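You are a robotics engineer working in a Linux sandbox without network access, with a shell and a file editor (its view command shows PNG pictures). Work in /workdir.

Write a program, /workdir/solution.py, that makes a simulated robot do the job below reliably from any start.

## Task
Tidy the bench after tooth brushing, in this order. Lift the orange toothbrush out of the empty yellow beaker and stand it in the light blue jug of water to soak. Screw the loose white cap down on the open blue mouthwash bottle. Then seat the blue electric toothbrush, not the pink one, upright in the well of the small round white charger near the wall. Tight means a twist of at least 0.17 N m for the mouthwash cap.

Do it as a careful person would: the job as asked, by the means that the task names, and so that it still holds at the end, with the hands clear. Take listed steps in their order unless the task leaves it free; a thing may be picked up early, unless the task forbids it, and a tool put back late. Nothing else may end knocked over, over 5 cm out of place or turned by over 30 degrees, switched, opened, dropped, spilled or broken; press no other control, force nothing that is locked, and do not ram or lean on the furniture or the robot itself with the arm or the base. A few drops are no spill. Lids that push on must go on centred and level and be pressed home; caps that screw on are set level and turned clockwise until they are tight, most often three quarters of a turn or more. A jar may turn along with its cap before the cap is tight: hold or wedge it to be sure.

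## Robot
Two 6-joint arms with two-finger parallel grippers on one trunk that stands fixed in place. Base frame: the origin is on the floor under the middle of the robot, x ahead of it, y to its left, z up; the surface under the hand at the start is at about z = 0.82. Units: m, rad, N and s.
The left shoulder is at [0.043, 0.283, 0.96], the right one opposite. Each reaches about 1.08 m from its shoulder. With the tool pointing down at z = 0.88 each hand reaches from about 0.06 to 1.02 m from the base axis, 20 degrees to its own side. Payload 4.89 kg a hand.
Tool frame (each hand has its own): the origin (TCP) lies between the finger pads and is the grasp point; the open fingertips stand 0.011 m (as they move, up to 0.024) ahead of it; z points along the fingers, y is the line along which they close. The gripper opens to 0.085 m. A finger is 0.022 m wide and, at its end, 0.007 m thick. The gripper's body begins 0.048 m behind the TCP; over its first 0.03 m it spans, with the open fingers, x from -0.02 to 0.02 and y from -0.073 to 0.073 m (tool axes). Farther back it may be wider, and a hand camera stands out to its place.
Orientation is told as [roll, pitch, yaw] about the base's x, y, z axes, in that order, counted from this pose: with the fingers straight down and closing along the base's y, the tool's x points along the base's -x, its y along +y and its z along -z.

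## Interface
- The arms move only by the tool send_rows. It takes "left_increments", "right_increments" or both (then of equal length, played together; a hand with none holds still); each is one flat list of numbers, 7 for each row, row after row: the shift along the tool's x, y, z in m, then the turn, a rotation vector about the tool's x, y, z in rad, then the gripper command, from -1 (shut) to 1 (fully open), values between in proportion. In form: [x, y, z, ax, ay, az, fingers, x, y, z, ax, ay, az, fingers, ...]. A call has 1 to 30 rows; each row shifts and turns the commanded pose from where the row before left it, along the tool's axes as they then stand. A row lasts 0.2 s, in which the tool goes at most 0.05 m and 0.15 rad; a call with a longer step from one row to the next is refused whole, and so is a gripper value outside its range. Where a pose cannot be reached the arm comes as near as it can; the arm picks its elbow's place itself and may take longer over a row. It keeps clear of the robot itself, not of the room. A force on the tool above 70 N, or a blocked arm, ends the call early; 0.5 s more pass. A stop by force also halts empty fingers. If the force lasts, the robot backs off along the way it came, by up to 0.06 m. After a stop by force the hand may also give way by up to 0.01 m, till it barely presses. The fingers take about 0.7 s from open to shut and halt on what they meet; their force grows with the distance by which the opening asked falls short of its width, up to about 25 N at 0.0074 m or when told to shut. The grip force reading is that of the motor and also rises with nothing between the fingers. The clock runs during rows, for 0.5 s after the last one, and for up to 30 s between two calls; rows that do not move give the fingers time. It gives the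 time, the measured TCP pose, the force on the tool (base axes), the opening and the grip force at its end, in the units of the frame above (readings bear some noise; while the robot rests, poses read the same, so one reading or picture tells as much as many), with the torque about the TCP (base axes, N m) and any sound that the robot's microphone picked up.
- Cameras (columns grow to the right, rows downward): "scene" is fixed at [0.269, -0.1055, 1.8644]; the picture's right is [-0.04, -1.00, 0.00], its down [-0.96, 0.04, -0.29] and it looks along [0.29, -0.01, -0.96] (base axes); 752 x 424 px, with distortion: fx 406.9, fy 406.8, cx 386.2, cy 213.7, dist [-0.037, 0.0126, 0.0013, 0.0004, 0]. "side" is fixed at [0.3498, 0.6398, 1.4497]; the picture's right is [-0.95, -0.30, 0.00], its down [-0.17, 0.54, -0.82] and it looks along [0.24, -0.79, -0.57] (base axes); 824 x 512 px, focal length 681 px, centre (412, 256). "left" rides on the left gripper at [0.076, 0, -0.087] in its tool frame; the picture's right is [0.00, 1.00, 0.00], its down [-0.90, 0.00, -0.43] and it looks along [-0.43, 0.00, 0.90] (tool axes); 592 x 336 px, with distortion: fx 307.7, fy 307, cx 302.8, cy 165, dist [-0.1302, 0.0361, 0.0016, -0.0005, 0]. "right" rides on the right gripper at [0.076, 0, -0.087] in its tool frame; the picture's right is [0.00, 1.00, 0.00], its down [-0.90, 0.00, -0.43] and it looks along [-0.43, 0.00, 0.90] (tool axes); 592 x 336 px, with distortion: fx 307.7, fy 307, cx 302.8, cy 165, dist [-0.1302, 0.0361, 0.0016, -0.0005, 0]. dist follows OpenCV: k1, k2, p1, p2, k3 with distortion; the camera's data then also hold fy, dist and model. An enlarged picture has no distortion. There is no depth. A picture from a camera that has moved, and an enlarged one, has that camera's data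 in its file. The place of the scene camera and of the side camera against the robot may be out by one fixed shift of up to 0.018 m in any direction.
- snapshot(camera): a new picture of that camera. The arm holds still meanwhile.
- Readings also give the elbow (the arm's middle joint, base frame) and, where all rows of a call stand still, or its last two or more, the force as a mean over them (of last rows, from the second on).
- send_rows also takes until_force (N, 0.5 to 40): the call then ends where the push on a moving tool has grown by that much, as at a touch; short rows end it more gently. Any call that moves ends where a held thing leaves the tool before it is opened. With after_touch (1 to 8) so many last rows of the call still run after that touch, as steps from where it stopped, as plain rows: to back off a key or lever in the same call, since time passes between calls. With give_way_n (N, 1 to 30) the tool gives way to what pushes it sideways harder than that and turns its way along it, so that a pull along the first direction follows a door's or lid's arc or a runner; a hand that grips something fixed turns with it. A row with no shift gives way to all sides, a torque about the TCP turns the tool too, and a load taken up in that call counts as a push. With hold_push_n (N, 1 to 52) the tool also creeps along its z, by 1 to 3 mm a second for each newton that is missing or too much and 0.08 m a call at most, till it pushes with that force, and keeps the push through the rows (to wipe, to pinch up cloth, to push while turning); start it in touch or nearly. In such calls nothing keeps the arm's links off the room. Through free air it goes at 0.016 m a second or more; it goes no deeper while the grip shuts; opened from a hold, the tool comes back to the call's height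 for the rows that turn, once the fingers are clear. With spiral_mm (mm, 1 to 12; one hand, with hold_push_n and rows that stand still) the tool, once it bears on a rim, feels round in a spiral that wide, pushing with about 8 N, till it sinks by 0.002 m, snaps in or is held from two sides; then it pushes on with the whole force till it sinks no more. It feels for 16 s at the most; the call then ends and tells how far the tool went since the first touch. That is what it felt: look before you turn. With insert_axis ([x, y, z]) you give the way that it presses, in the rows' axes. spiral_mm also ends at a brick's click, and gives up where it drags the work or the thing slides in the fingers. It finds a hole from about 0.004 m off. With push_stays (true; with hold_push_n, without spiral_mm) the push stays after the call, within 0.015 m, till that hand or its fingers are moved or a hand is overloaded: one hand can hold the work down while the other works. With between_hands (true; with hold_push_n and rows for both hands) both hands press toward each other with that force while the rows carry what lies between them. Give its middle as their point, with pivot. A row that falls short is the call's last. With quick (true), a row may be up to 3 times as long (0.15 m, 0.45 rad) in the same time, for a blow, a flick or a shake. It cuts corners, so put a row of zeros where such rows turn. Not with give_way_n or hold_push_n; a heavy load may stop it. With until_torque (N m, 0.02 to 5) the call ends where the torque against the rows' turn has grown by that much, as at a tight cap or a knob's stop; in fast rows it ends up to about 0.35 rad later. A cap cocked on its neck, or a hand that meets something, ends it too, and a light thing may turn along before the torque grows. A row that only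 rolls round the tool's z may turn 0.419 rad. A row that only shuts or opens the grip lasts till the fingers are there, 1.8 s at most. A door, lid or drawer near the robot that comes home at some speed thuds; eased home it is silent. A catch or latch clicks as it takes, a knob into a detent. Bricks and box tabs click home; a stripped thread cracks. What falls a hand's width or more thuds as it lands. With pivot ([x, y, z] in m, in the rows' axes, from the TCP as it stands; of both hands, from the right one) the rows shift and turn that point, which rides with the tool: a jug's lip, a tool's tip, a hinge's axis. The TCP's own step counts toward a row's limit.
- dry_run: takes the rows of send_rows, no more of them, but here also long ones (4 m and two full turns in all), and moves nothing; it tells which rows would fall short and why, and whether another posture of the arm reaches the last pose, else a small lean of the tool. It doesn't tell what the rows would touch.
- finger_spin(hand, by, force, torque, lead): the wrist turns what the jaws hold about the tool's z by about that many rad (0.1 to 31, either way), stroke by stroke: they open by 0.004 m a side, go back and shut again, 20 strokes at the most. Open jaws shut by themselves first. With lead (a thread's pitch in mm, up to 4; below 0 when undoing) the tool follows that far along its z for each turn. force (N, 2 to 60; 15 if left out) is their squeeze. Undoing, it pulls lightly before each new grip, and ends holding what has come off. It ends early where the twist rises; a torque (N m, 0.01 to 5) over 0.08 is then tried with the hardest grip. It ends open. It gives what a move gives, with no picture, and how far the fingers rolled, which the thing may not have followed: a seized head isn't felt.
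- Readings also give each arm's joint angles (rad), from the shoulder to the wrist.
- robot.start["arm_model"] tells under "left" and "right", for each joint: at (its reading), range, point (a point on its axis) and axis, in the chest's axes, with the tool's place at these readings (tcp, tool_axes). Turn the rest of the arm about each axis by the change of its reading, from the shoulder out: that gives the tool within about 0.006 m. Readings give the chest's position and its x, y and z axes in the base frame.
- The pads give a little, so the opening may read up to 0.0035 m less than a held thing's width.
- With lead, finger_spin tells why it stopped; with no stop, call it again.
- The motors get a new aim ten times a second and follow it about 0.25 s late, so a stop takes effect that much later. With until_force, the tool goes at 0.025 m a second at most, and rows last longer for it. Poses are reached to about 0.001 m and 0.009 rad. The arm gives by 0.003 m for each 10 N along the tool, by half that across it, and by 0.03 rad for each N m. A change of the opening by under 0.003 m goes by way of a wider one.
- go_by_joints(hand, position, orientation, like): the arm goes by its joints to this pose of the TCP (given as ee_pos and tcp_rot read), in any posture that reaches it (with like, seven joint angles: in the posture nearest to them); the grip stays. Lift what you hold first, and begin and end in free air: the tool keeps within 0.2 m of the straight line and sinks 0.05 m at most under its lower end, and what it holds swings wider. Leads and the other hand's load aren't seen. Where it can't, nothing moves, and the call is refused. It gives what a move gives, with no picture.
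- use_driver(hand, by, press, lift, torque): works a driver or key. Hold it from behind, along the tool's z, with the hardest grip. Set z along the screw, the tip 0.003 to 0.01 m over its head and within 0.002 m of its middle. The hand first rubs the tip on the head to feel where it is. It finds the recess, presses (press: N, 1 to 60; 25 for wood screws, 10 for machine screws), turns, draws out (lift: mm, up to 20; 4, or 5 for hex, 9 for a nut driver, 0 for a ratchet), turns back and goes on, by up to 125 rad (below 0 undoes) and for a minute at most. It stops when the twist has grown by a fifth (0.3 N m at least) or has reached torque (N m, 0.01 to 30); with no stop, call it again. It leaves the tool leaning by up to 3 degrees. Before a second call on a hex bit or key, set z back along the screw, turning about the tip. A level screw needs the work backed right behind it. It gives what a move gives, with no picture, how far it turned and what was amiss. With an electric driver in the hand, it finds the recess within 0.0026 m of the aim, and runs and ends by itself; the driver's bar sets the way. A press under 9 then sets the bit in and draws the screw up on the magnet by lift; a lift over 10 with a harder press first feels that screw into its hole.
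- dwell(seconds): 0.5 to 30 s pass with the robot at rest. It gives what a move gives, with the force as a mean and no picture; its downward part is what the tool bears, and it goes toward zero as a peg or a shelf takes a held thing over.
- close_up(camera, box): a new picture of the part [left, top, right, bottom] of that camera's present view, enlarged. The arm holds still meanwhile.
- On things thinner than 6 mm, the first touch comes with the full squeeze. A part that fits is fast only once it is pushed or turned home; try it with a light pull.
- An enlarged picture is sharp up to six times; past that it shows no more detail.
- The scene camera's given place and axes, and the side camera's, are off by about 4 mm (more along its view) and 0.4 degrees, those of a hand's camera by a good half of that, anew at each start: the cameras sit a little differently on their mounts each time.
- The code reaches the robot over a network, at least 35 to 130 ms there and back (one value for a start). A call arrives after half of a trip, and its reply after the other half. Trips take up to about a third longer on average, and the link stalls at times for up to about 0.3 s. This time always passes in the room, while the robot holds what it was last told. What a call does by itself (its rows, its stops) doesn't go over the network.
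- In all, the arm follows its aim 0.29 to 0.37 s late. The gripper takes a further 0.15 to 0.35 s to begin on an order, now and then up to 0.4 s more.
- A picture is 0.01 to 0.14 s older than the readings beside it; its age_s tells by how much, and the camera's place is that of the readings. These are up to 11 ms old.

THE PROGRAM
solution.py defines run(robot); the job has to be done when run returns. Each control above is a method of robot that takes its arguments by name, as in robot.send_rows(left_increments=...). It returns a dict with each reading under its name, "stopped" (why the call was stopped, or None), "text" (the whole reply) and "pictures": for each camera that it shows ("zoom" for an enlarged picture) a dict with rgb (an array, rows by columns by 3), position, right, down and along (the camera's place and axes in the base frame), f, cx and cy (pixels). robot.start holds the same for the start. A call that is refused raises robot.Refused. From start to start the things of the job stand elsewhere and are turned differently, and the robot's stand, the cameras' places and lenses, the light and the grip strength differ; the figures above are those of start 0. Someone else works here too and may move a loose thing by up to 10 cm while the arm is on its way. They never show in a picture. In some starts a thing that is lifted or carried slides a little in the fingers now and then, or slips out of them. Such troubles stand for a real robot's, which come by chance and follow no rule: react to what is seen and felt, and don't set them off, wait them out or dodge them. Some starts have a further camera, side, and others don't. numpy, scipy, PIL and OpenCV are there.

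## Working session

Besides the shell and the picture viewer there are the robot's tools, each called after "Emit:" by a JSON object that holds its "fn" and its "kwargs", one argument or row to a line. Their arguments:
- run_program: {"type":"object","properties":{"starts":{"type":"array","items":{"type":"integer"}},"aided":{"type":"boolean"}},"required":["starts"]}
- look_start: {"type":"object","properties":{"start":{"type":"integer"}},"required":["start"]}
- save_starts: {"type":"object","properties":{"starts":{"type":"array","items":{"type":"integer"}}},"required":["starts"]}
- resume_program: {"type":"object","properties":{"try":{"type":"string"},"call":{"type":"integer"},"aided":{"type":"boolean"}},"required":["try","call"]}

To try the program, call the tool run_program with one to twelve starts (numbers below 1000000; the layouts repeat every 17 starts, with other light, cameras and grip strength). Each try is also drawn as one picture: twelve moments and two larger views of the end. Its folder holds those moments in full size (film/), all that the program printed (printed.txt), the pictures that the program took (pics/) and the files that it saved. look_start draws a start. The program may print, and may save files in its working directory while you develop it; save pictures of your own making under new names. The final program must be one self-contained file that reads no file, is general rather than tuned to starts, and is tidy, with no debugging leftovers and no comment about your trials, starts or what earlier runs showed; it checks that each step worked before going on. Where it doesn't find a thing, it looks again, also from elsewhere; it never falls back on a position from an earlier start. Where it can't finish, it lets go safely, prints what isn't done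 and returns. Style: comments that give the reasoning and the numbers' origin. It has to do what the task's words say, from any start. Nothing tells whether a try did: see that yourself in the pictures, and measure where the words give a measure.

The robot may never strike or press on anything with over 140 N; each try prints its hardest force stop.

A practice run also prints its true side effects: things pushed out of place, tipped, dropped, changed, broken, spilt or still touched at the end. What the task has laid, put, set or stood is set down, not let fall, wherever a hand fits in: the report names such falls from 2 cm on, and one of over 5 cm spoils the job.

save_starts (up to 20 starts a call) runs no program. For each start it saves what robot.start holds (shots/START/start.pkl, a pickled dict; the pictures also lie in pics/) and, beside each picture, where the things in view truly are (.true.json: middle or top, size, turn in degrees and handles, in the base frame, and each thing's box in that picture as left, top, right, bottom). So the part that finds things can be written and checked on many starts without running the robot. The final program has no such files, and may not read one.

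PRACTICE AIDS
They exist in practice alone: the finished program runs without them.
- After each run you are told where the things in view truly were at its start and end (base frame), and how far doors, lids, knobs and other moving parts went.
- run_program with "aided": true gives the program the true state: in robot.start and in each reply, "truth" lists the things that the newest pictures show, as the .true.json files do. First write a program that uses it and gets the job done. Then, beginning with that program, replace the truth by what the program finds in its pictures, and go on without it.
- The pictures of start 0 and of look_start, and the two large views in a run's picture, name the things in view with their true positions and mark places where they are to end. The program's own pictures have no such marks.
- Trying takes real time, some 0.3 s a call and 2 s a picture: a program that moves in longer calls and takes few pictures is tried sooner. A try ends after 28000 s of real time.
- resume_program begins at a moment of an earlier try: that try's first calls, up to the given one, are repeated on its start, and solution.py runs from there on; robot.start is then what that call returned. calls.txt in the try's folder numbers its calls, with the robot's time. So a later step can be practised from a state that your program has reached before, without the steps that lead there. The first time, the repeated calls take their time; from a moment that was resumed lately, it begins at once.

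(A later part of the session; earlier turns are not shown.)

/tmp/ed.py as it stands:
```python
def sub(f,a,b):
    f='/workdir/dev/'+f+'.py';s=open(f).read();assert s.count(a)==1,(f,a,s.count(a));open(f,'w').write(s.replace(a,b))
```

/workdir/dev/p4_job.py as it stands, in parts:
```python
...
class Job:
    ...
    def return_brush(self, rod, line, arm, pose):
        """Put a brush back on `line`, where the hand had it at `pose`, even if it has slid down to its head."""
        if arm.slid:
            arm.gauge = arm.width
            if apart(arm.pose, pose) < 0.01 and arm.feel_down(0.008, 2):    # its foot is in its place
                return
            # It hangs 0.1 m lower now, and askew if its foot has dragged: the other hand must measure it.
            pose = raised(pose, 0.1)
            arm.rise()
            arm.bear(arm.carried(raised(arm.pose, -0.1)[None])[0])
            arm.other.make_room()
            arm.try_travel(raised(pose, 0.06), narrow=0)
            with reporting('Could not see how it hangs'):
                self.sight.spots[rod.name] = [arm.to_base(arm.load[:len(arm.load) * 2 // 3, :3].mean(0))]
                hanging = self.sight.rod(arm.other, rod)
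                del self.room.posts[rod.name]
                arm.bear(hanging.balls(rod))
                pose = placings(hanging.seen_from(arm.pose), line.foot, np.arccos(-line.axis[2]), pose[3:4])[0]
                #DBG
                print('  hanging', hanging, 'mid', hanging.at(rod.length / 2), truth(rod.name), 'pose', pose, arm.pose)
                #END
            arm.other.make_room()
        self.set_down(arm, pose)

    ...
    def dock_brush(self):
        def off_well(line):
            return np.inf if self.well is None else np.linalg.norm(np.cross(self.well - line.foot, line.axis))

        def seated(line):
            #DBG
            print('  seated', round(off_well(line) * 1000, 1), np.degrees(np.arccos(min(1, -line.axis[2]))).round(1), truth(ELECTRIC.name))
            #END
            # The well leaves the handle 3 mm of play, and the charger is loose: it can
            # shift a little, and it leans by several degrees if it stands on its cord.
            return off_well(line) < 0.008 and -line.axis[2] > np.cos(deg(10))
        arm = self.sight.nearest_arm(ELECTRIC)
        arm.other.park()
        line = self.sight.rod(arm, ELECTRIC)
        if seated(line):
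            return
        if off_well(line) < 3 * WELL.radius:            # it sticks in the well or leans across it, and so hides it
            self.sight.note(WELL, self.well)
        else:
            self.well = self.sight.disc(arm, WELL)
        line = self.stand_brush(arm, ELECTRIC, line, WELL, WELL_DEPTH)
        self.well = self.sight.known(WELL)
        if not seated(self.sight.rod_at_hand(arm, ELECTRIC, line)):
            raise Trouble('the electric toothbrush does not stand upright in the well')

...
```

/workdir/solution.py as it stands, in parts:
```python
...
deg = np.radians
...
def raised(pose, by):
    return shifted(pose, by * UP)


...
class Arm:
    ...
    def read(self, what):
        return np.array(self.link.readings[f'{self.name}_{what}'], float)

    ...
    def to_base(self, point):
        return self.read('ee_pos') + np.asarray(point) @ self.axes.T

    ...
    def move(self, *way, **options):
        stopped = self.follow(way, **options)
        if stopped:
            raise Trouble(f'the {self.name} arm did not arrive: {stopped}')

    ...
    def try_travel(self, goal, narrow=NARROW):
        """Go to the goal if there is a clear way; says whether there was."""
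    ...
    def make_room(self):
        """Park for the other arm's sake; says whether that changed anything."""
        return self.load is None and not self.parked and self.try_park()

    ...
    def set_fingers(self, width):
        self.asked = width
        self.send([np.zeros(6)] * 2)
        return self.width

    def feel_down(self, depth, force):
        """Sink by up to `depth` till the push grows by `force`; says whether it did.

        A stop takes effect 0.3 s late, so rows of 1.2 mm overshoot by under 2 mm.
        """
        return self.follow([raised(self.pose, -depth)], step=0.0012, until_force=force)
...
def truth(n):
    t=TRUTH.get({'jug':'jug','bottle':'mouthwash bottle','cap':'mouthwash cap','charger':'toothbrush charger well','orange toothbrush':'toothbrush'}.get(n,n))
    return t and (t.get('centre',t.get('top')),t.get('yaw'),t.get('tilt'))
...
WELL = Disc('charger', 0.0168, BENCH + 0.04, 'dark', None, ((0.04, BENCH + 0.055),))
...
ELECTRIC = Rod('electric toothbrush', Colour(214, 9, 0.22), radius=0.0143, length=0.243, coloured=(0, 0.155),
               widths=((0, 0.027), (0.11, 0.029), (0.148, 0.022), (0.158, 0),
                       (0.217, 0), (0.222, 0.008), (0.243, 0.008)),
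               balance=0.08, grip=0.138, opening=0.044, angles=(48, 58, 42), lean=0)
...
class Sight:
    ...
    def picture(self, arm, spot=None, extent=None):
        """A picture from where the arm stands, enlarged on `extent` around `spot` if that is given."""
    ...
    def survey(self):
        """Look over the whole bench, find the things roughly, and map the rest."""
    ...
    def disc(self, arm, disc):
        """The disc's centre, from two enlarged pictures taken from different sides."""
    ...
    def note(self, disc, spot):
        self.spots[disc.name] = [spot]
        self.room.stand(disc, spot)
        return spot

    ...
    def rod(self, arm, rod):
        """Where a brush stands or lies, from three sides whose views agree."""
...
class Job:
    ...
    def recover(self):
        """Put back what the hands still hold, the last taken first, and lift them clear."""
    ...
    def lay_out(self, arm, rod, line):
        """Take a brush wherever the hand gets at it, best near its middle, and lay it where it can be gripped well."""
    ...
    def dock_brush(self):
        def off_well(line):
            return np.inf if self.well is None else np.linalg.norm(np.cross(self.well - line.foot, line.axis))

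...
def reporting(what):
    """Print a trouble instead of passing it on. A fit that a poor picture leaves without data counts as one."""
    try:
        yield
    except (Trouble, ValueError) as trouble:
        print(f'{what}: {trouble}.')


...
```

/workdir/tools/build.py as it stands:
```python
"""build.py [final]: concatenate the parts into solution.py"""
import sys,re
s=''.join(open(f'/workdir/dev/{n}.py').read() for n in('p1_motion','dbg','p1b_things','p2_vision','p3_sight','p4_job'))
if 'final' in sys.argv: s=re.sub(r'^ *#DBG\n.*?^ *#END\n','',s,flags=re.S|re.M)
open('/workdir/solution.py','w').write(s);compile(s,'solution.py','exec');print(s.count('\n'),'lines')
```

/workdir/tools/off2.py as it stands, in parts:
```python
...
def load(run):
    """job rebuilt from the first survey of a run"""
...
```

```bash
cd /workdir; ls -la --time-style=full-iso runs/045_start602 | cut -c30-; grep -v -E "mid_plane|fit_rod" runs/045_start602/dbg.txt | cut -c1-210 | awk '!/travel to \[0\.(2[0-9]*|5[0-9]*|3[0-9]*) .* 1\.2[0-9]*\] \[ ?0\. +-?[0-9]\.\]/' | head -120
```

```text
  4096 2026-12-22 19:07:18.855934708 +0000 .
  4096 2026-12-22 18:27:30.251820518 +0000 ..
 15751 1970-01-01 00:00:00.000000000 +0000 calls.txt
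 15515 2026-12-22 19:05:57.807930834 +0000 dbg.txt
  4096 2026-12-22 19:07:18.811934706 +0000 film
596144 1970-01-01 00:00:00.000000000 +0000 film.png
791317 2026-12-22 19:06:08.771931358 +0000 log.pkl
 12288 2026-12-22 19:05:11.755525393 +0000 pics
   285 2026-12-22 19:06:08.771931358 +0000 printed.txt
415591 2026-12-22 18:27:30.255820518 +0000 solution.py
width 0.0114 [ 1.0195  0.1409  1.0743 -0.2615  0.839 ] [-0.8  0.6 -1.1] other [ 0.3514 -0.5974  1.2009  0.004   0.005 ]
   left travel to [0.772 0.206 1.123] [-105.   48.] gaps None t 451.9
   right travel to [0.887 0.103 1.055] [15. 42.] gaps [0.04, 0.03] t 451.9
   right travel to [ 0.926 -0.033  1.078] [60. 42.] gaps [0.028] t 460.0
   right travel to [0.887 0.103 1.055] [15. 42.] gaps [0.029] t 462.9
   rod electric toothbrush 5233 [[1.0089, 0.1442, 1.0127], [0.9851, 0.1572, 0.8656]] len 0.15 std [0.0394 0.0146 0.0059] skew 0.0
  rod electric toothbrush [0.98   0.1525 0.8633 1.0039 0.1466 0.9823 1.0277 0.1407 1.1012] ([1.004, 0.146, 0.981], 11.0, 11)
  hanging Line(foot=array([0.98  , 0.1525, 0.8633]), axis=array([-0.1963,  0.0486, -0.9793])) mid [1.0039 0.1466 0.9823] ([1.004, 0.146, 0.981], 11.0, 11) pose [ 0.7723  0.2083  1.0665 -1.8326  1.0506] [ 1.02  
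   right travel to [ 0.35 -0.6   1.2 ] [0. 0.] gaps [0.029, 0.04] t 465.7
   left travel to [0.772 0.208 1.126] [-105.   60.] gaps None t 475.2
   stopped: stopped in row 6 (left hand): the force on the tool changed by as much as was asked; the commanded pose now lies on the row's line, as far along as th
   left travel to [0.35 0.6  1.2 ] [0. 0.] gaps [0.025, 0.04] t 487.4
   right travel to [ 0.371 -0.48   1.239] [ 0. -4.] gaps [0.04] t 495.6
   right travel to [ 0.371 -0.4    1.239] [ 0. -4.] gaps [0.04] t 497.5
   right travel to [ 0.371 -0.32   1.239] [ 0. -4.] gaps [0.04] t 499.4
   right travel to [ 0.371 -0.24   1.239] [ 0. -4.] gaps [0.04] t 501.1
   right travel to [ 0.371 -0.16   1.239] [ 0. -4.] gaps [0.04] t 503.0
   right travel to [ 0.371 -0.08   1.239] [ 0. -4.] gaps [0.04] t 504.9
   right travel to [0.667 0.    1.254] [0. 8.] gaps [0.04, 0.017] t 508.6
   right travel to [ 0.667 -0.08   1.254] [0. 8.] gaps [0.019] t 512.8
   right travel to [ 0.667 -0.16   1.254] [0. 8.] gaps [0.04] t 514.7
   right travel to [ 0.667 -0.24   1.254] [0. 8.] gaps [0.04] t 516.6
   right travel to [ 0.667 -0.32   1.254] [0. 8.] gaps [0.04] t 518.3
   right travel to [ 0.667 -0.4    1.254] [0. 8.] gaps [0.04] t 520.1
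   right travel to [ 0.667 -0.48   1.254] [0. 8.] gaps [0.04] t 522.0
   right travel to [ 0.47  -0.345  1.181] [ 70. -11.] gaps [0.04] t 524.0
   right travel to [ 0.47  -0.205  1.181] [-70. -11.] gaps [0.04] t 527.2
   right travel to [ 0.35 -0.6   1.2 ] [0. 0.] gaps [0.04] t 533.3
   left travel to [ 0.371 -0.     1.239] [ 0. -4.] gaps [0.04] t 551.2
   left travel to [ 0.667 -0.     1.254] [0. 8.] gaps [0.04, 0.017] t 553.0
   left travel to [0.667 0.08  1.254] [0. 8.] gaps [0.017] t 557.4
   left travel to [0.667 0.16  1.254] [0. 8.] gaps [0.04] t 559.5
   left travel to [0.667 0.24  1.254] [0. 8.] gaps [0.04] t 561.4
   left travel to [0.667 0.32  1.254] [0. 8.] gaps [0.04] t 563.2
   left travel to [0.667 0.4   1.254] [0. 8.] gaps [0.04] t 565.1
   left travel to [0.667 0.48  1.254] [0. 8.] gaps [0.04] t 566.8
   left travel to [0.47  0.345 1.181] [-70. -11.] gaps [0.04] t 568.6
   left travel to [0.47  0.205 1.181] [ 70. -11.] gaps [0.04] t 571.9
   rod electric toothbrush 2361 [[0.9776, 0.1571, 0.8207], [1.0111, 0.1459, 0.9755]] len 0.159 std [0.0393 0.0141 0.0063] skew -0.005
  survey charger [([1.059, -0.391, 0.86], 0.55)] ([1.028, 0.136, 0.834], 101.0, None)
  survey jug [([0.477, -0.455, 0.97], 0.68)] ([0.481, -0.46, 0.824], 149.0, None)
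  survey bottle [([0.573, 0.277, 0.932], 0.87)] ([0.574, 0.277, 0.874], 31.0, 0)
  survey electric toothbrush [([0.994, 0.152, 0.898], None)] ([1.001, 0.148, 0.941], 11.0, 13)
  survey cap [] ([0.574, 0.277, 0.923], 9.0, 0)
  survey orange toothbrush [] ([0.486, -0.454, 0.909], -147.0, 63)
  wall 1.0993435402123972
   left travel to [0.862 0.116 1.104] [15. 18.] gaps [0.04] t 577.9
   left travel to [0.807 0.339 1.059] [-45.  42.] gaps [0.04] t 592.7
   left travel to [0.853 0.01  1.033] [45. 42.] gaps [0.04, 0.04, 0.029] t 596.0
   rod electric toothbrush 2578 [[0.9841, 0.156, 0.8665], [1.0074, 0.1456, 0.973]] len 0.11 std [0.0285 0.0086 0.0065] skew -0.0
  rod electric toothbrush [0.9754 0.1559 0.8246 1.0008 0.1486 0.9432 1.0262 0.1413 1.0618] ([1.001, 0.148, 0.941], 11.0, 13)
  seated 45.4 12.6 ([1.001, 0.148, 0.941], 11.0, 13)
    grip 0.008 [-16.  35.] 0.01 stand 0.011
    grip 0.013 [-16.  35.] 0.013 stand 0.015
    grip 0.013 [-16.  35.] 0.021 stand 0.015
    grip 0.008 [-16.  45.] 0.01 stand 0.011
    grip 0.013 [-16.  45.] 0.013 stand 0.015
    grip 0.013 [-16.  45.] 0.016 stand 0.015
    grip 0.008 [-16.  29.] 0.009 stand 0.012
    grip 0.013 [-16.  29.] 0.013 stand 0.015
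    grip 0.013 [-16.  29.] 0.021 stand 0.015
   left travel to [0.966 0.158 1.015] [-16.  35.] gaps [0.024, 0.04, 0.04, 0.022] t 604.0
  stays electric toothbrush [-0.0007  0.0005] [-0.0002  0.0001 -0.001 ] ([1.001, 0.148, 0.941], 11.0, 13)
   left travel to [1.02  0.139 1.074] [-18.  48.] gaps [0.007] t 623.5
   right travel to [0.884 0.098 0.997] [15. 30.] gaps [0.038, 0.027] t 625.6
     fit charger [1.0306 0.1371 0.0177] on 73 of 90
  stays charger [1.0306 0.1371 0.86  ] [1.026 0.136 0.86 ] ([1.028, 0.136, 0.834], 101.0, None)
   right travel to [ 0.35 -0.6   1.2 ] [0. 0.] gaps [0.029, 0.038] t 634.3
   left travel to [1.    0.147 1.024] [-16.  35.] gaps [0.008] t 642.9
   right travel to [0.864 0.041 1.027] [30. 30.] gaps [0.04] t 645.1
     fit charger [1.041  0.1547 0.0171] on 17 of 77
     fit charger [1.0454 0.1557 0.0163] on 11 of 63
     fit charger [0.9852 0.2453 0.0142] on 39 of 89
   right travel to [ 0.919 -0.055  0.983] [60. 42.] gaps [0.036] t 651.5
     fit charger [1.117  0.191  0.0153] on 21 of 72
   right travel to [0.725 0.137 1.017] [ 0. 42.] gaps [0.035, 0.029] t 654.6
     fit charger [1.0109 0.2425 0.0175] on 16 of 80
     fit charger [0.971  0.2512 0.015 ] on 29 of 65
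   right travel to [0.838 0.026 0.983] [30. 42.] gaps [0.029, 0.04] t 659.7
     fit charger [0.954  0.1488 0.0167] on 15 of 58
     fit charger [0.9826 0.2149 0.015 ] on 29 of 74
Trouble: the charger is not to be seen.
   left travel to [1.    0.149 1.026] [-16.  35.] gaps [0.011] t 665.8
   stopped: stopped in row 24 (left hand): the force on the tool changed by as much as was asked; the commanded pose now lies on the row's line, as far along as t
   left travel to [0.35 0.6  1.2 ] [0. 0.] gaps [0.022, 0.04] t 688.0
   right travel to [ 0.35 -0.6   1.2 ] [0. 0.] gaps [0.04] t 695.9
   right travel to [ 0.371 -0.48   1.239] [ 0. -4.] gaps [0.04] t 702.0
   right travel to [ 0.371 -0.4    1.239] [ 0. -4.] gaps [0.04] t 703.9
   right travel to [ 0.371 -0.32   1.239] [ 0. -4.] gaps [0.04] t 705.6
   right travel to [ 0.371 -0.24   1.239] [ 0. -4.] gaps [0.04] t 707.5
   right travel to [ 0.371 -0.16   1.239] [ 0. -4.] gaps [0.04] t 709.4
   right travel to [ 0.371 -0.08   1.239] [ 0. -4.] gaps [0.04] t 711.2
   right travel to [0.667 0.    1.254] [0. 8.] gaps [0.04, 0.017] t 714.8
   right travel to [ 0.667 -0.08   1.254] [0. 8.] gaps [0.018] t 719.0
   right travel to [ 0.667 -0.16   1.254] [0. 8.] gaps [0.04] t 721.1
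   right travel to [ 0.667 -0.24   1.254] [0. 8.] gaps [0.04] t 722.8
   right travel to [ 0.667 -0.32   1.254] [0. 8.] gaps [0.04] t 724.6
   right travel to [ 0.667 -0.4    1.254] [0. 8.] gaps [0.04] t 726.3
   right travel to [ 0.667 -0.48   1.254] [0. 8.] gaps [0.04] t 728.2
   right travel to [ 0.47  -0.345  1.181] [ 70. -11.] gaps [0.04] t 729.9
   right travel to [ 0.47  -0.205  1.181] [-70. -11.] gaps [0.04] t 733.1
   right travel to [ 0.35 -0.6   1.2 ] [0. 0.] gaps [0.04] t 739.1
   left travel to [ 0.371 -0.     1.239] [ 0. -4.] gaps [0.04] t 757.1
   left travel to [ 0.667 -0.     1.254] [0. 8.] gaps [0.04, 0.017] t 758.9
   left travel to [0.667 0.08  1.254] [0. 8.] gaps [0.018] t 763.2
   left travel to [0.667 0.16  1.254] [0. 8.] gaps [0.04] t 765.2
   left travel to [0.667 0.24  1.254] [0. 8.] gaps [0.04] t 767.0
   left travel to [0.667 0.32  1.254] [0. 8.] gaps [0.04] t 768.6
   left travel to [0.667 0.4   1.254] [0. 8.] gaps [0.04] t 770.5
   left travel to [0.667 0.48  1.254] [0. 8.] gaps [0.04] t 772.2
   left travel to [0.47  0.345 1.181] [-70. -11.] gaps [0.04] t 774.0
   left travel to [0.47  0.205 1.181] [ 70. -11.] gaps [0.04] t 777.3
   rod electric toothbrush 2914 [[0.9788, 0.1578, 0.8231], [1.0464, 0.1373, 0.9624]] len 0.156 std [0.0401 0.0169 0.0065] skew -0.009
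  survey charger [([1.059, -0.39, 0.86], 0.59)] ([1.028, 0.136, 0.834], 101.0, None)
  survey jug [([0.477, -0.455, 0.97], 0.67)] ([0.481, -0.46, 0.824], 149.0, None)
  survey bottle [([0.572, 0.277, 0.932], 0.88)] ([0.574, 0.277, 0.874], 31.0, 0)
  survey electric toothbrush [([1.013, 0.148, 0.893], None)] ([1.028, 0.141, 0.935], 12.0, 26)
  survey cap [] ([0.574, 0.277, 0.923], 9.0, 0)
  survey orange toothbrush [] ([0.486, -0.454, 0.909], -147.0, 63)
  wall 1.0989720322156993
```

View /workdir/runs/045_start602/film.png

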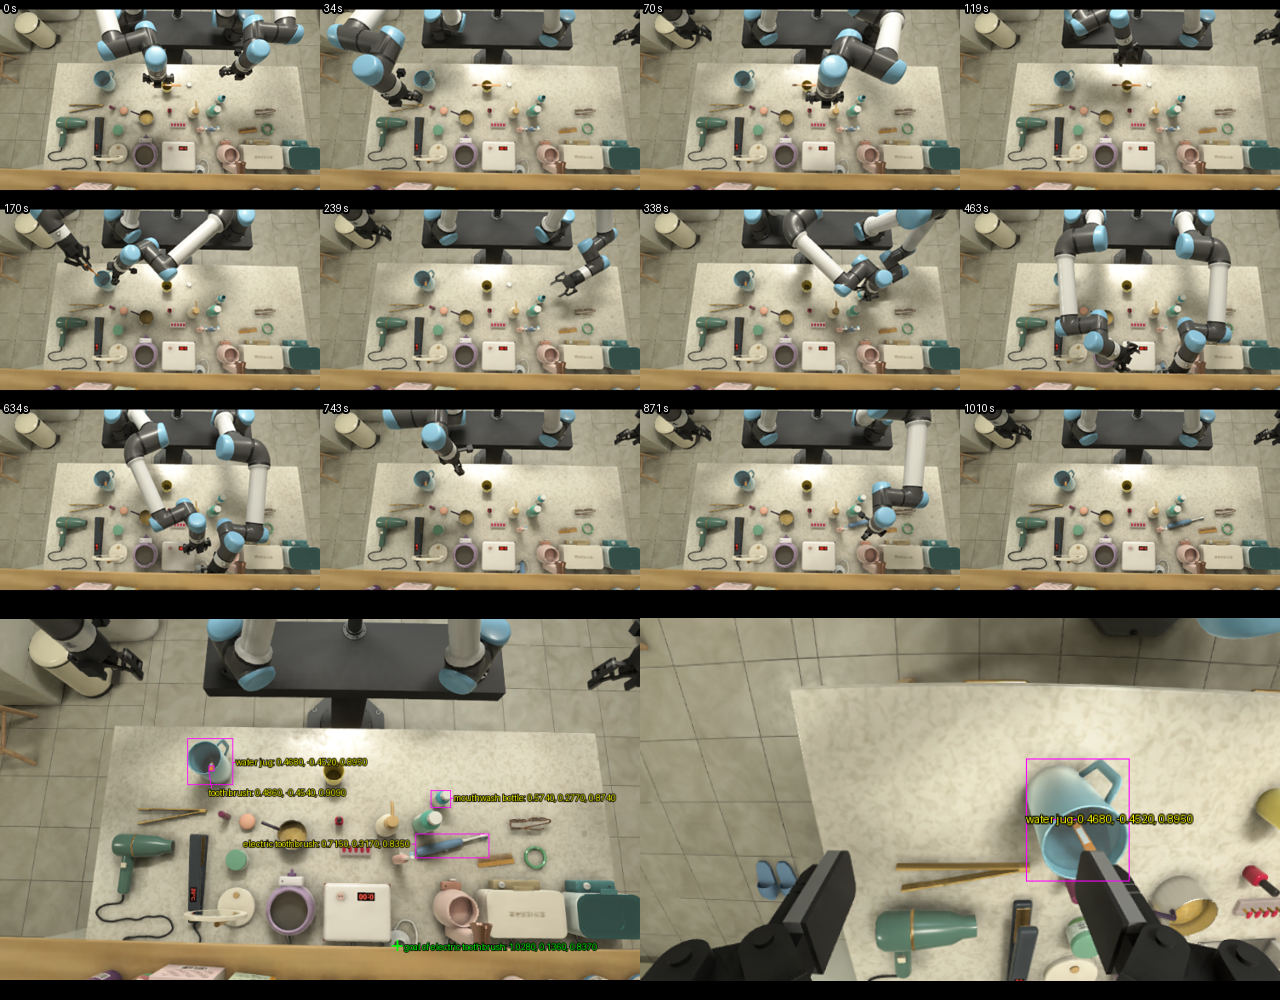

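```bash
cd /workdir; grep -v -E "mid_plane|fit_rod" runs/045_start602/dbg.txt | cut -c1-170 | awk '/wall 1.09897/{f=1} f' | grep -v "    grip" | head -70; sed -n 315,322p runs/045_start602/calls.txt; ls -la --time-style=full-iso runs/045_start602/pics | awk '{print $7,$9}' | grep png | sort | awk 'NR%12==2' | cut -c1-8,19- | paste -sd' '; uptime; nproc
```

```text
  wall 1.0989720322156993
   left travel to [0.918 0.148 1.056] [ 0. 18.] gaps [0.04, 0.033] t 783.4
   left travel to [0.825 0.335 1.054] [-45.  42.] gaps [0.034, 0.04] t 799.5
   left travel to [0.887 0.075 1.005] [30. 42.] gaps [0.04, 0.04, 0.027] t 803.9
   rod electric toothbrush 3903 [[0.9757, 0.1592, 0.8316], [1.0433, 0.1365, 0.9627]] len 0.149 std [0.0366 0.0105 0.0063] skew -0.011
  rod electric toothbrush [0.9767 0.1569 0.8276 1.028  0.1417 0.9366 1.0794 0.1265 1.0457] ([1.028, 0.141, 0.935], 12.0, 26)
  seated 34.0 26.2 ([1.028, 0.141, 0.935], 12.0, 26)
   left travel to [0.993 0.152 1.005] [-16.  34.] gaps [0.027] t 810.5
  stays electric toothbrush [-0.0004  0.0005] [-0.0004  0.0001 -0.0009] ([1.028, 0.141, 0.935], 12.0, 26)
   left travel to [0.709 0.336 0.895] [105. -30.] gaps [0.012, 0.028, 0.04, 0.04, 0.025] t 826.5
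   stopped: stopped in row 14 (left hand): the force on the tool changed by as much as was asked; the commanded pose now lies on the row's line, as far along as t
   left travel to [0.771 0.232 1.013] [135.   9.] gaps [0.04, 0.038, 0.029] t 858.8
   left travel to [0.79  0.347 0.999] [-135.   18.] gaps [0.03, 0.039] t 865.5
   left travel to [0.656 0.347 0.999] [-45.  18.] gaps [0.04] t 877.4
   rod electric toothbrush 4063 [[0.7439, 0.2047, 0.8357], [0.7044, 0.3523, 0.8355]] len 0.153 std [0.0417 0.0093 0.0064] skew 0.005
  rod electric toothbrush [0.7439 0.2046 0.8346 0.7126 0.322  0.8347 0.6813 0.4394 0.8347] ([0.713, 0.322, 0.834], -165.0, 90)
   left travel to [0.697 0.382 0.892] [105. -42.] gaps [0.04, 0.024] t 881.2
  stays electric toothbrush [0.     0.0001] [0. 0. 0.] ([0.713, 0.322, 0.834], -165.0, 90)
   stopped: stopped in row 6 (left hand): the force on the tool changed by as much as was asked; the commanded pose now lies on the row's line, as far along as th
   left travel to [1.016 0.14  1.074] [-18.  48.] gaps [0.027, 0.035, 0.04, 0.034, 0.014] t 904.1
  SLID electric toothbrush [ 4.  -0.   5.4] t 915.2 w 0.0253 ([0.843, 0.22, 1.095], 44.0, 20)
   right travel to [0.884 0.098 0.997] [15. 30.] gaps [0.04, 0.026] t 921.3
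     fit charger [1.031  0.1372 0.0178] on 68 of 90
  stays charger [1.031  0.1372 0.86  ] [1.026 0.136 0.86 ] ([1.028, 0.136, 0.834], 101.0, None)
   right travel to [ 0.35 -0.6   1.2 ] [0. 0.] gaps [0.029, 0.029, 0.04] t 929.6
   left travel to [0.707 0.342 0.904] [105. -42.] gaps [0.011, 0.023, 0.036, 0.035, 0.027] t 938.8
   right travel to [0.736 0.216 1.017] [-15.  42.] gaps [0.04, 0.037, 0.024] t 955.7
     fit charger [1.0333 0.1349 0.0176] on 68 of 90
   right travel to [0.738 0.214 1.017] [-15.  42.] gaps [0.023] t 965.5
     fit charger [1.033  0.1347 0.0176] on 68 of 90
  disc charger right [1.0005 0.1437 0.8736] miss 0.04 ([1.028, 0.136, 0.834], 101.0, None)
   right travel to [ 0.9   -0.096  1.077] [60. 30.] gaps [0.024, 0.036, 0.04] t 967.2
     fit charger [1.0577 0.1804 0.0154] on 27 of 87
     fit charger [1.0584 0.0554 0.0146] on 24 of 68
   right travel to [0.867 0.039 1.027] [30. 30.] gaps [0.04] t 974.0
     fit charger [1.0325 0.1593 0.0153] on 18 of 61
     fit charger [1.0555 0.1685 0.0175] on 21 of 65
     fit charger [1.0402 0.2272 0.0177] on 22 of 62
Trouble: the charger is not to be seen.
   left travel to [0.706 0.343 0.904] [105. -42.] gaps [0.026] t 976.7
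   stopped: stopped in row 11 (left hand): the force on the tool changed by as much as was asked; the commanded pose now lies on the row's line, as far along as t
   left travel to [0.35 0.6  1.2 ] [0. 0.] gaps [0.04] t 997.4
   right travel to [ 0.35 -0.6   1.2 ] [0. 0.] gaps [0.02, 0.04] t 1002.4
315 444.7 s send_rows
316 446.3 s send_rows
317 449.2 s send_rows
318 451.9 s send_rows
319 452.2 s dry_run
320 455.7 s send_rows
321 458.4 s send_rows
322 460.0 s send_rows
00:00:00 369_right.png 00:00:00 416_right.png 00:00:00 456_left.png 00:00:00 495_left.png 00:00:00 541_zoom.png 00:00:00 582_right.png 00:00:00 619_right.png 00:00:00 660_left.png 00:00:00 728_left.png 00:00:00 791_zoom.png
 19:08:02 up  7:06,  0 users,  load average: 0.00, 0.03, 0.00
2
```

```bash
cd /workdir; python3 - <<'E'
exec(open('/tmp/ed.py').read())
sub('p4_job','''        if off_well(line) < 3 * WELL.radius:            # it sticks in the well or leans across it, and so hides it
            self.sight.note(WELL, self.well)
        else:
            self.well = self.sight.disc(arm, WELL)
''','''        if off_well(line) < 3 * WELL.radius:            # it has slipped and hides the well, so it must go first
            self.sight.note(WELL, self.well)
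        if WELL.radius <= off_well(line) < 3 * WELL.radius:
            self.lay_out(arm, ELECTRIC, line)
            line = self.sight.rod(arm, ELECTRIC)
        if off_well(line) >= WELL.radius:
            self.well = self.sight.disc(arm, WELL)
''')
sub('p4_job','''        if off_well(line) < 3 * WELL.radius:            # it has slipped and hides the well, so it must go first
            self.sight.note(WELL, self.well)
        if WELL.radius <= off_well(line) < 3 * WELL.radius:
            self.lay_out(arm, ELECTRIC, line)
            line = self.sight.rod(arm, ELECTRIC)
        if off_well(line) >= WELL.radius:
            self.well = self.sight.disc(arm, WELL)
''','''        if off_well(line) < 3 * WELL.radius:            # it hides the well, so the survey has missed that
            self.sight.note(WELL, self.well)
            if off_well(line) > WELL.radius:            # it leans across the well instead of sticking in it
                self.lay_out(arm, ELECTRIC, line)
                line = self.sight.rod(arm, ELECTRIC)
        if off_well(line) > WELL.radius:
            self.well = self.sight.disc(arm, WELL)
''')
sub('p4_job','''            arm.other.make_room()
            arm.try_travel(raised(pose, 0.06), narrow=0)
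            with reporting('Could not see how it hangs'):
                self.sight.spots[rod.name] = [arm.to_base(arm.load[:len(arm.load) * 2 // 3, :3].mean(0))]
''','''            with reporting('Could not see how it hangs'):
                self.sight.spots[rod.name] = [arm.to_base(arm.load[:, :3].mean(0))]
''')
E
cat > dev/x11.py <<'E'


# practice only: the electric brush is held by its head part way through its first carry
_pick = Job.pick_brush
def pick(self, arm, rod, line, grip):
    held = _pick(self, arm, rod, line, grip)
    if not hasattr(self, 'once'):
        self.once = True; load, arm.load = arm.load, None
        arm.move(raised(grip, .005), step=.012); arm.feel_down(.01, 2); arm.set_fingers(.044)
        arm.move(raised(arm.pose, .088), step=.015); print('HEAD', arm.set_fingers(0))
        arm.move(raised(arm.pose, .06), step=.012)
        arm.move(arm.pose + [.03, .025, .01, 0, deg(8)], step=.012); arm.load = load
    return held
Job.pick_brush = pick
def run_(robot):
    job = Job(robot); s = job.sight; s.survey()
    with reporting('Trouble'): job.dock_brush()
    job.recover(); s.picture(job.arms[0]); l = s.rod(job.arms[0], ELECTRIC); print('BACK', l, truth('electric toothbrush'))
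    raise SystemError('end of test')
E
python3 tools/build.py final; python3 /tmp/unused.py; cp solution.py dev/final_v5.py; diff dev/final_v4.py dev/final_v5.py; awk 'length>121' solution.py | wc -l
```

```text
1948 lines
undefined set()
415a416,420
>     @property
>     def slid(self):
>         """Whether the fingers have closed on a thinner part of the held thing; their pads give only 3.5 mm."""
>         return self.load is not None and self.width < self.gauge - 0.005
> 
508a514,515
>             if self.slid:
>                 return 'what it holds has slid in the fingers'
1492,1496c1499,1511
<         # A brush that has slid down to its head hangs 0.1 m lower, unless it already stands on something.
<         hang = 0.1 if arm.width < arm.gauge - 0.005 else 0
<         if arm.miss(pose) < 0.002 or hang and arm.feel_down(0.008, 2):
<             return
<         if hang:
---
>         arm.gauge = arm.width
>         if arm.miss(pose) > 0.002:
>             arm.try_travel(raised(pose, 0.06), narrow=0)
>             arm.feel_down(arm.pose[2] - BENCH, 2)
> 
>     def return_brush(self, rod, line, arm, pose):
>         """Put a brush back on `line`, where the hand had it at `pose`, even if it has slid down to its head."""
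>         if arm.slid:
>             arm.gauge = arm.width
>             if apart(arm.pose, pose) < 0.01 and arm.feel_down(0.008, 2):    # its foot is in its place
>                 return
>             # It hangs 0.1 m lower now, and askew if its foot has dragged: the other hand must measure it.
>             pose = raised(pose, 0.1)
1498,1500c1513,1521
<             arm.bear(arm.carried(raised(arm.pose, -hang)[None])[0])
<         arm.try_travel(raised(pose, hang + 0.06), narrow=0)
<         arm.feel_down(arm.pose[2] - BENCH, 2)
---
>             arm.bear(arm.carried(raised(arm.pose, -0.1)[None])[0])
>             with reporting('Could not see how it hangs'):
>                 self.sight.spots[rod.name] = [arm.to_base(arm.load[:, :3].mean(0))]
>                 hanging = self.sight.rod(arm.other, rod)
>                 del self.room.posts[rod.name]
>                 arm.bear(hanging.balls(rod))
>                 pose = placings(hanging.seen_from(arm.pose), line.foot, np.arccos(-line.axis[2]), pose[3:4])[0]
>             arm.other.make_room()
>         self.set_down(arm, pose)
1562c1583,1584
<         self.take(arm, rod.name, (rod.radius / 2, 2 * rod.radius + 0.004), line.balls(rod), self.set_down)
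---
>         self.take(arm, rod.name, (rod.radius / 2, 2 * rod.radius + 0.004), line.balls(rod),
>                   functools.partial(self.return_brush, rod, line))
1629c1651
<                 self.put_back[arm] = functools.partial(self.set_down, arm, as_found)
---
>                 self.put_back[arm] = functools.partial(self.return_brush, rod, line, arm, as_found)
1671c1693
<         if off_well(line) < WELL.radius:                # it sticks in the well
---
>         if off_well(line) < 3 * WELL.radius:            # it hides the well, so the survey has missed that
1673c1695,1698
<         else:
---
>             if off_well(line) > WELL.radius:            # it leans across the well instead of sticking in it
>                 self.lay_out(arm, ELECTRIC, line)
>                 line = self.sight.rod(arm, ELECTRIC)
>         if off_well(line) > WELL.radius:
0
```

Emit:
{"fn": "run_program", "kwargs": {
  "starts": [704]
}}

```text
start 704: the program ran to its end; ended at 475 s after 342 calls; force stops 0; side effects: none; picture: runs/046_start704/film.png
truly, at the start (base frame, m): toothbrush middle [0.5, -0.072, 0.918], turned -90.0 degrees; mouthwash bottle middle [0.574, 0.277, 0.874], turned 30.0 degrees; electric toothbrush middle [0.77, 0.2, 0.941], turned -90.0 degrees; toothbrush charger well top [1.026, 0.136, 0.834], turned 101.0 degrees; mouthwash cap middle [0.655, 0.22, 0.982], turned -90.0 degrees; beaker middle [0.5, -0.07, 0.865], turned -90.0 degrees; wax pot middle [0.69, -0.222, 0.864], turned -110.0 degrees; nail polish cap middle [0.65, -0.05, 0.858], turned -90.0 degrees; hand soap pump middle [0.654, 0.1, 0.975], slid to -0.0 (shut 0.0, open 0.012); mouthwash bottle middle [0.655, 0.22, 0.904], turned -90.0 degrees; makeup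 sponge middle [0.655, -0.35, 0.834]; nail polish bottle middle [0.65, -0.05, 0.837], turned -90.0 degrees; lipstick cap middle [0.64, -0.42, 0.871], turned -90.0 degrees; lipstick middle [0.64, -0.42, 0.853], turned -90.0 degrees; water jug middle [0.467, -0.452, 0.895], turned 149.0 degrees; wax warmer dial middle [0.818, -0.195, 0.857], turned to 0.0 degrees (shut 0.0, open 180.0)
truly, at the end (base frame, m): toothbrush middle [0.486, -0.454, 0.909], turned -148.0 degrees; mouthwash bottle middle [0.576, 0.276, 0.874], turned 32.0 degrees; electric toothbrush middle [1.027, 0.134, 0.955], turned 4.0 degrees; toothbrush charger well top [1.027, 0.136, 0.834], turned 101.0 degrees; water jug middle [0.467, -0.452, 0.895], turned 149.0 degrees
truly, parts that move: hand soap pump slides from 0 (shut) to 12 (open) mm: -0 at the start, -0 to -0 on the way, -0 at the end; wax warmer dial turns from 0 (shut) to 180 (open) degrees: 0 at the start, 0 to 0 on the way, 0 at the end; toothbrush key slides from 0 (shut) to 3 (open) mm: -0 at the start, -0 to -0 on the way, -0 at the end; baby oil flip cap turns from 0 (shut) to 150 (open) degrees: -0 at the start, -0 to -0 on the way, -0 at the end; nail lamp key slides from 0 (shut) to 3 (open) mm: -0 at the start, -0 to -0 on the way, -0 at the end; makeup mirror head turns from 0 (shut) to 35 (open) degrees: -0 at the start, -0 to -0 on the way, -0 at the end; straightener arm turns from -9 (shut) to 0 (open) degrees: -9 at the start, -9 to -9 on the way, -9 at the end; steamer nozzle turns from 0 (shut) to 45 (open) degrees: -0 at the start, -0 to -0 on the way, -0 at the end
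The cap is tight: it bore a twist of 0.28 N m.
The bench is tidy.
```

```bash
cd /workdir; python3 tools/build.py; cat dev/x11.py >> solution.py
```

```text
2099 lines
```

```bash
cd /workdir; tail -22 solution.py | head -5; ls -la --time-style=full-iso runs/046_start704 | cut -c30-; ls runs | tail -3
```

```text
        with reporting('Could not park'):
            arm.park()
    print('Not done: ' + '; '.join(undone) + '.' if undone else 'The bench is tidy.')



 4096 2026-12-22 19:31:04.782173339 +0000 .
 4096 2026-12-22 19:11:37.335947065 +0000 ..
 7075 1970-01-01 00:00:00.000000000 +0000 calls.txt
 4096 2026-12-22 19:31:04.730173337 +0000 film
51686 1970-01-01 00:00:00.000000000 +0000 film.png
 4096 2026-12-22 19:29:53.549113475 +0000 pics
   66 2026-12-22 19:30:15.637192119 +0000 printed.txt
02367 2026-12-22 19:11:37.339661077 +0000 solution.py
043_start602
045_start602
046_start704
```

```bash
cd /workdir; for r in 038 039 042 043 045 046; do for d in runs/${r}_*; do echo "$d $(stat -c %y $d/solution.py | cut -c12-19) $(stat -c %y $d/printed.txt | cut -c12-19)"; done; done | paste - - - | cut -c1-200; cp dev/final_v5.py solution.py
```

```text
runs/038_start500 15:24:53 15:43:30	runs/038_start501 15:26:33 15:44:33	runs/038_start502 15:24:53 15:42:12
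runs/038_start503 15:23:24 15:42:10	runs/038_start504 15:24:52 15:42:44	runs/038_start505 15:23:24 15:42:11
runs/038_start506 15:26:32 15:45:54	runs/038_start507 15:23:25 15:44:18	runs/038_start508 15:26:31 15:44:42
runs/038_start509 15:23:24 15:43:44	runs/038_start510 15:26:31 15:45:27	runs/038_start511 15:24:54 15:42:59
runs/039_start512 15:53:53 16:12:01	runs/039_start513 15:51:00 16:23:51	runs/039_start514 15:52:25 16:10:21
runs/039_start515 15:51:00 16:15:30	runs/039_start516 15:51:00 16:10:55	runs/039_start517 15:51:00 16:08:21
runs/039_start518 15:53:54 16:10:43	runs/039_start519 15:52:23 16:08:24	runs/039_start520 15:53:55 16:10:58
runs/039_start521 15:53:55 16:12:53	runs/039_start533 15:52:25 16:10:44	runs/039_start550 15:52:26 16:10:05
runs/042_start600 17:12:36 17:32:23	runs/042_start601 17:15:33 17:38:57	runs/042_start602 17:13:59 17:52:26
runs/042_start603 17:15:38 17:34:25	runs/042_start604 17:12:37 17:30:48	runs/042_start605 17:15:38 17:36:42
runs/042_start606 17:12:37 17:30:56	runs/042_start607 17:14:04 17:32:16	runs/042_start608 17:12:37 17:33:15
runs/042_start609 17:14:03 17:32:30	runs/042_start610 17:15:35 17:34:44	runs/042_start611 17:14:02 17:34:56
runs/043_start602 17:58:15 18:18:21	runs/045_start602 18:27:30 19:06:08	runs/046_start704 19:11:37 19:30:15
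```

```bash
cd /workdir; python3 tools/build.py; cat dev/x11.py >> solution.py
```

```text
2099 lines
```

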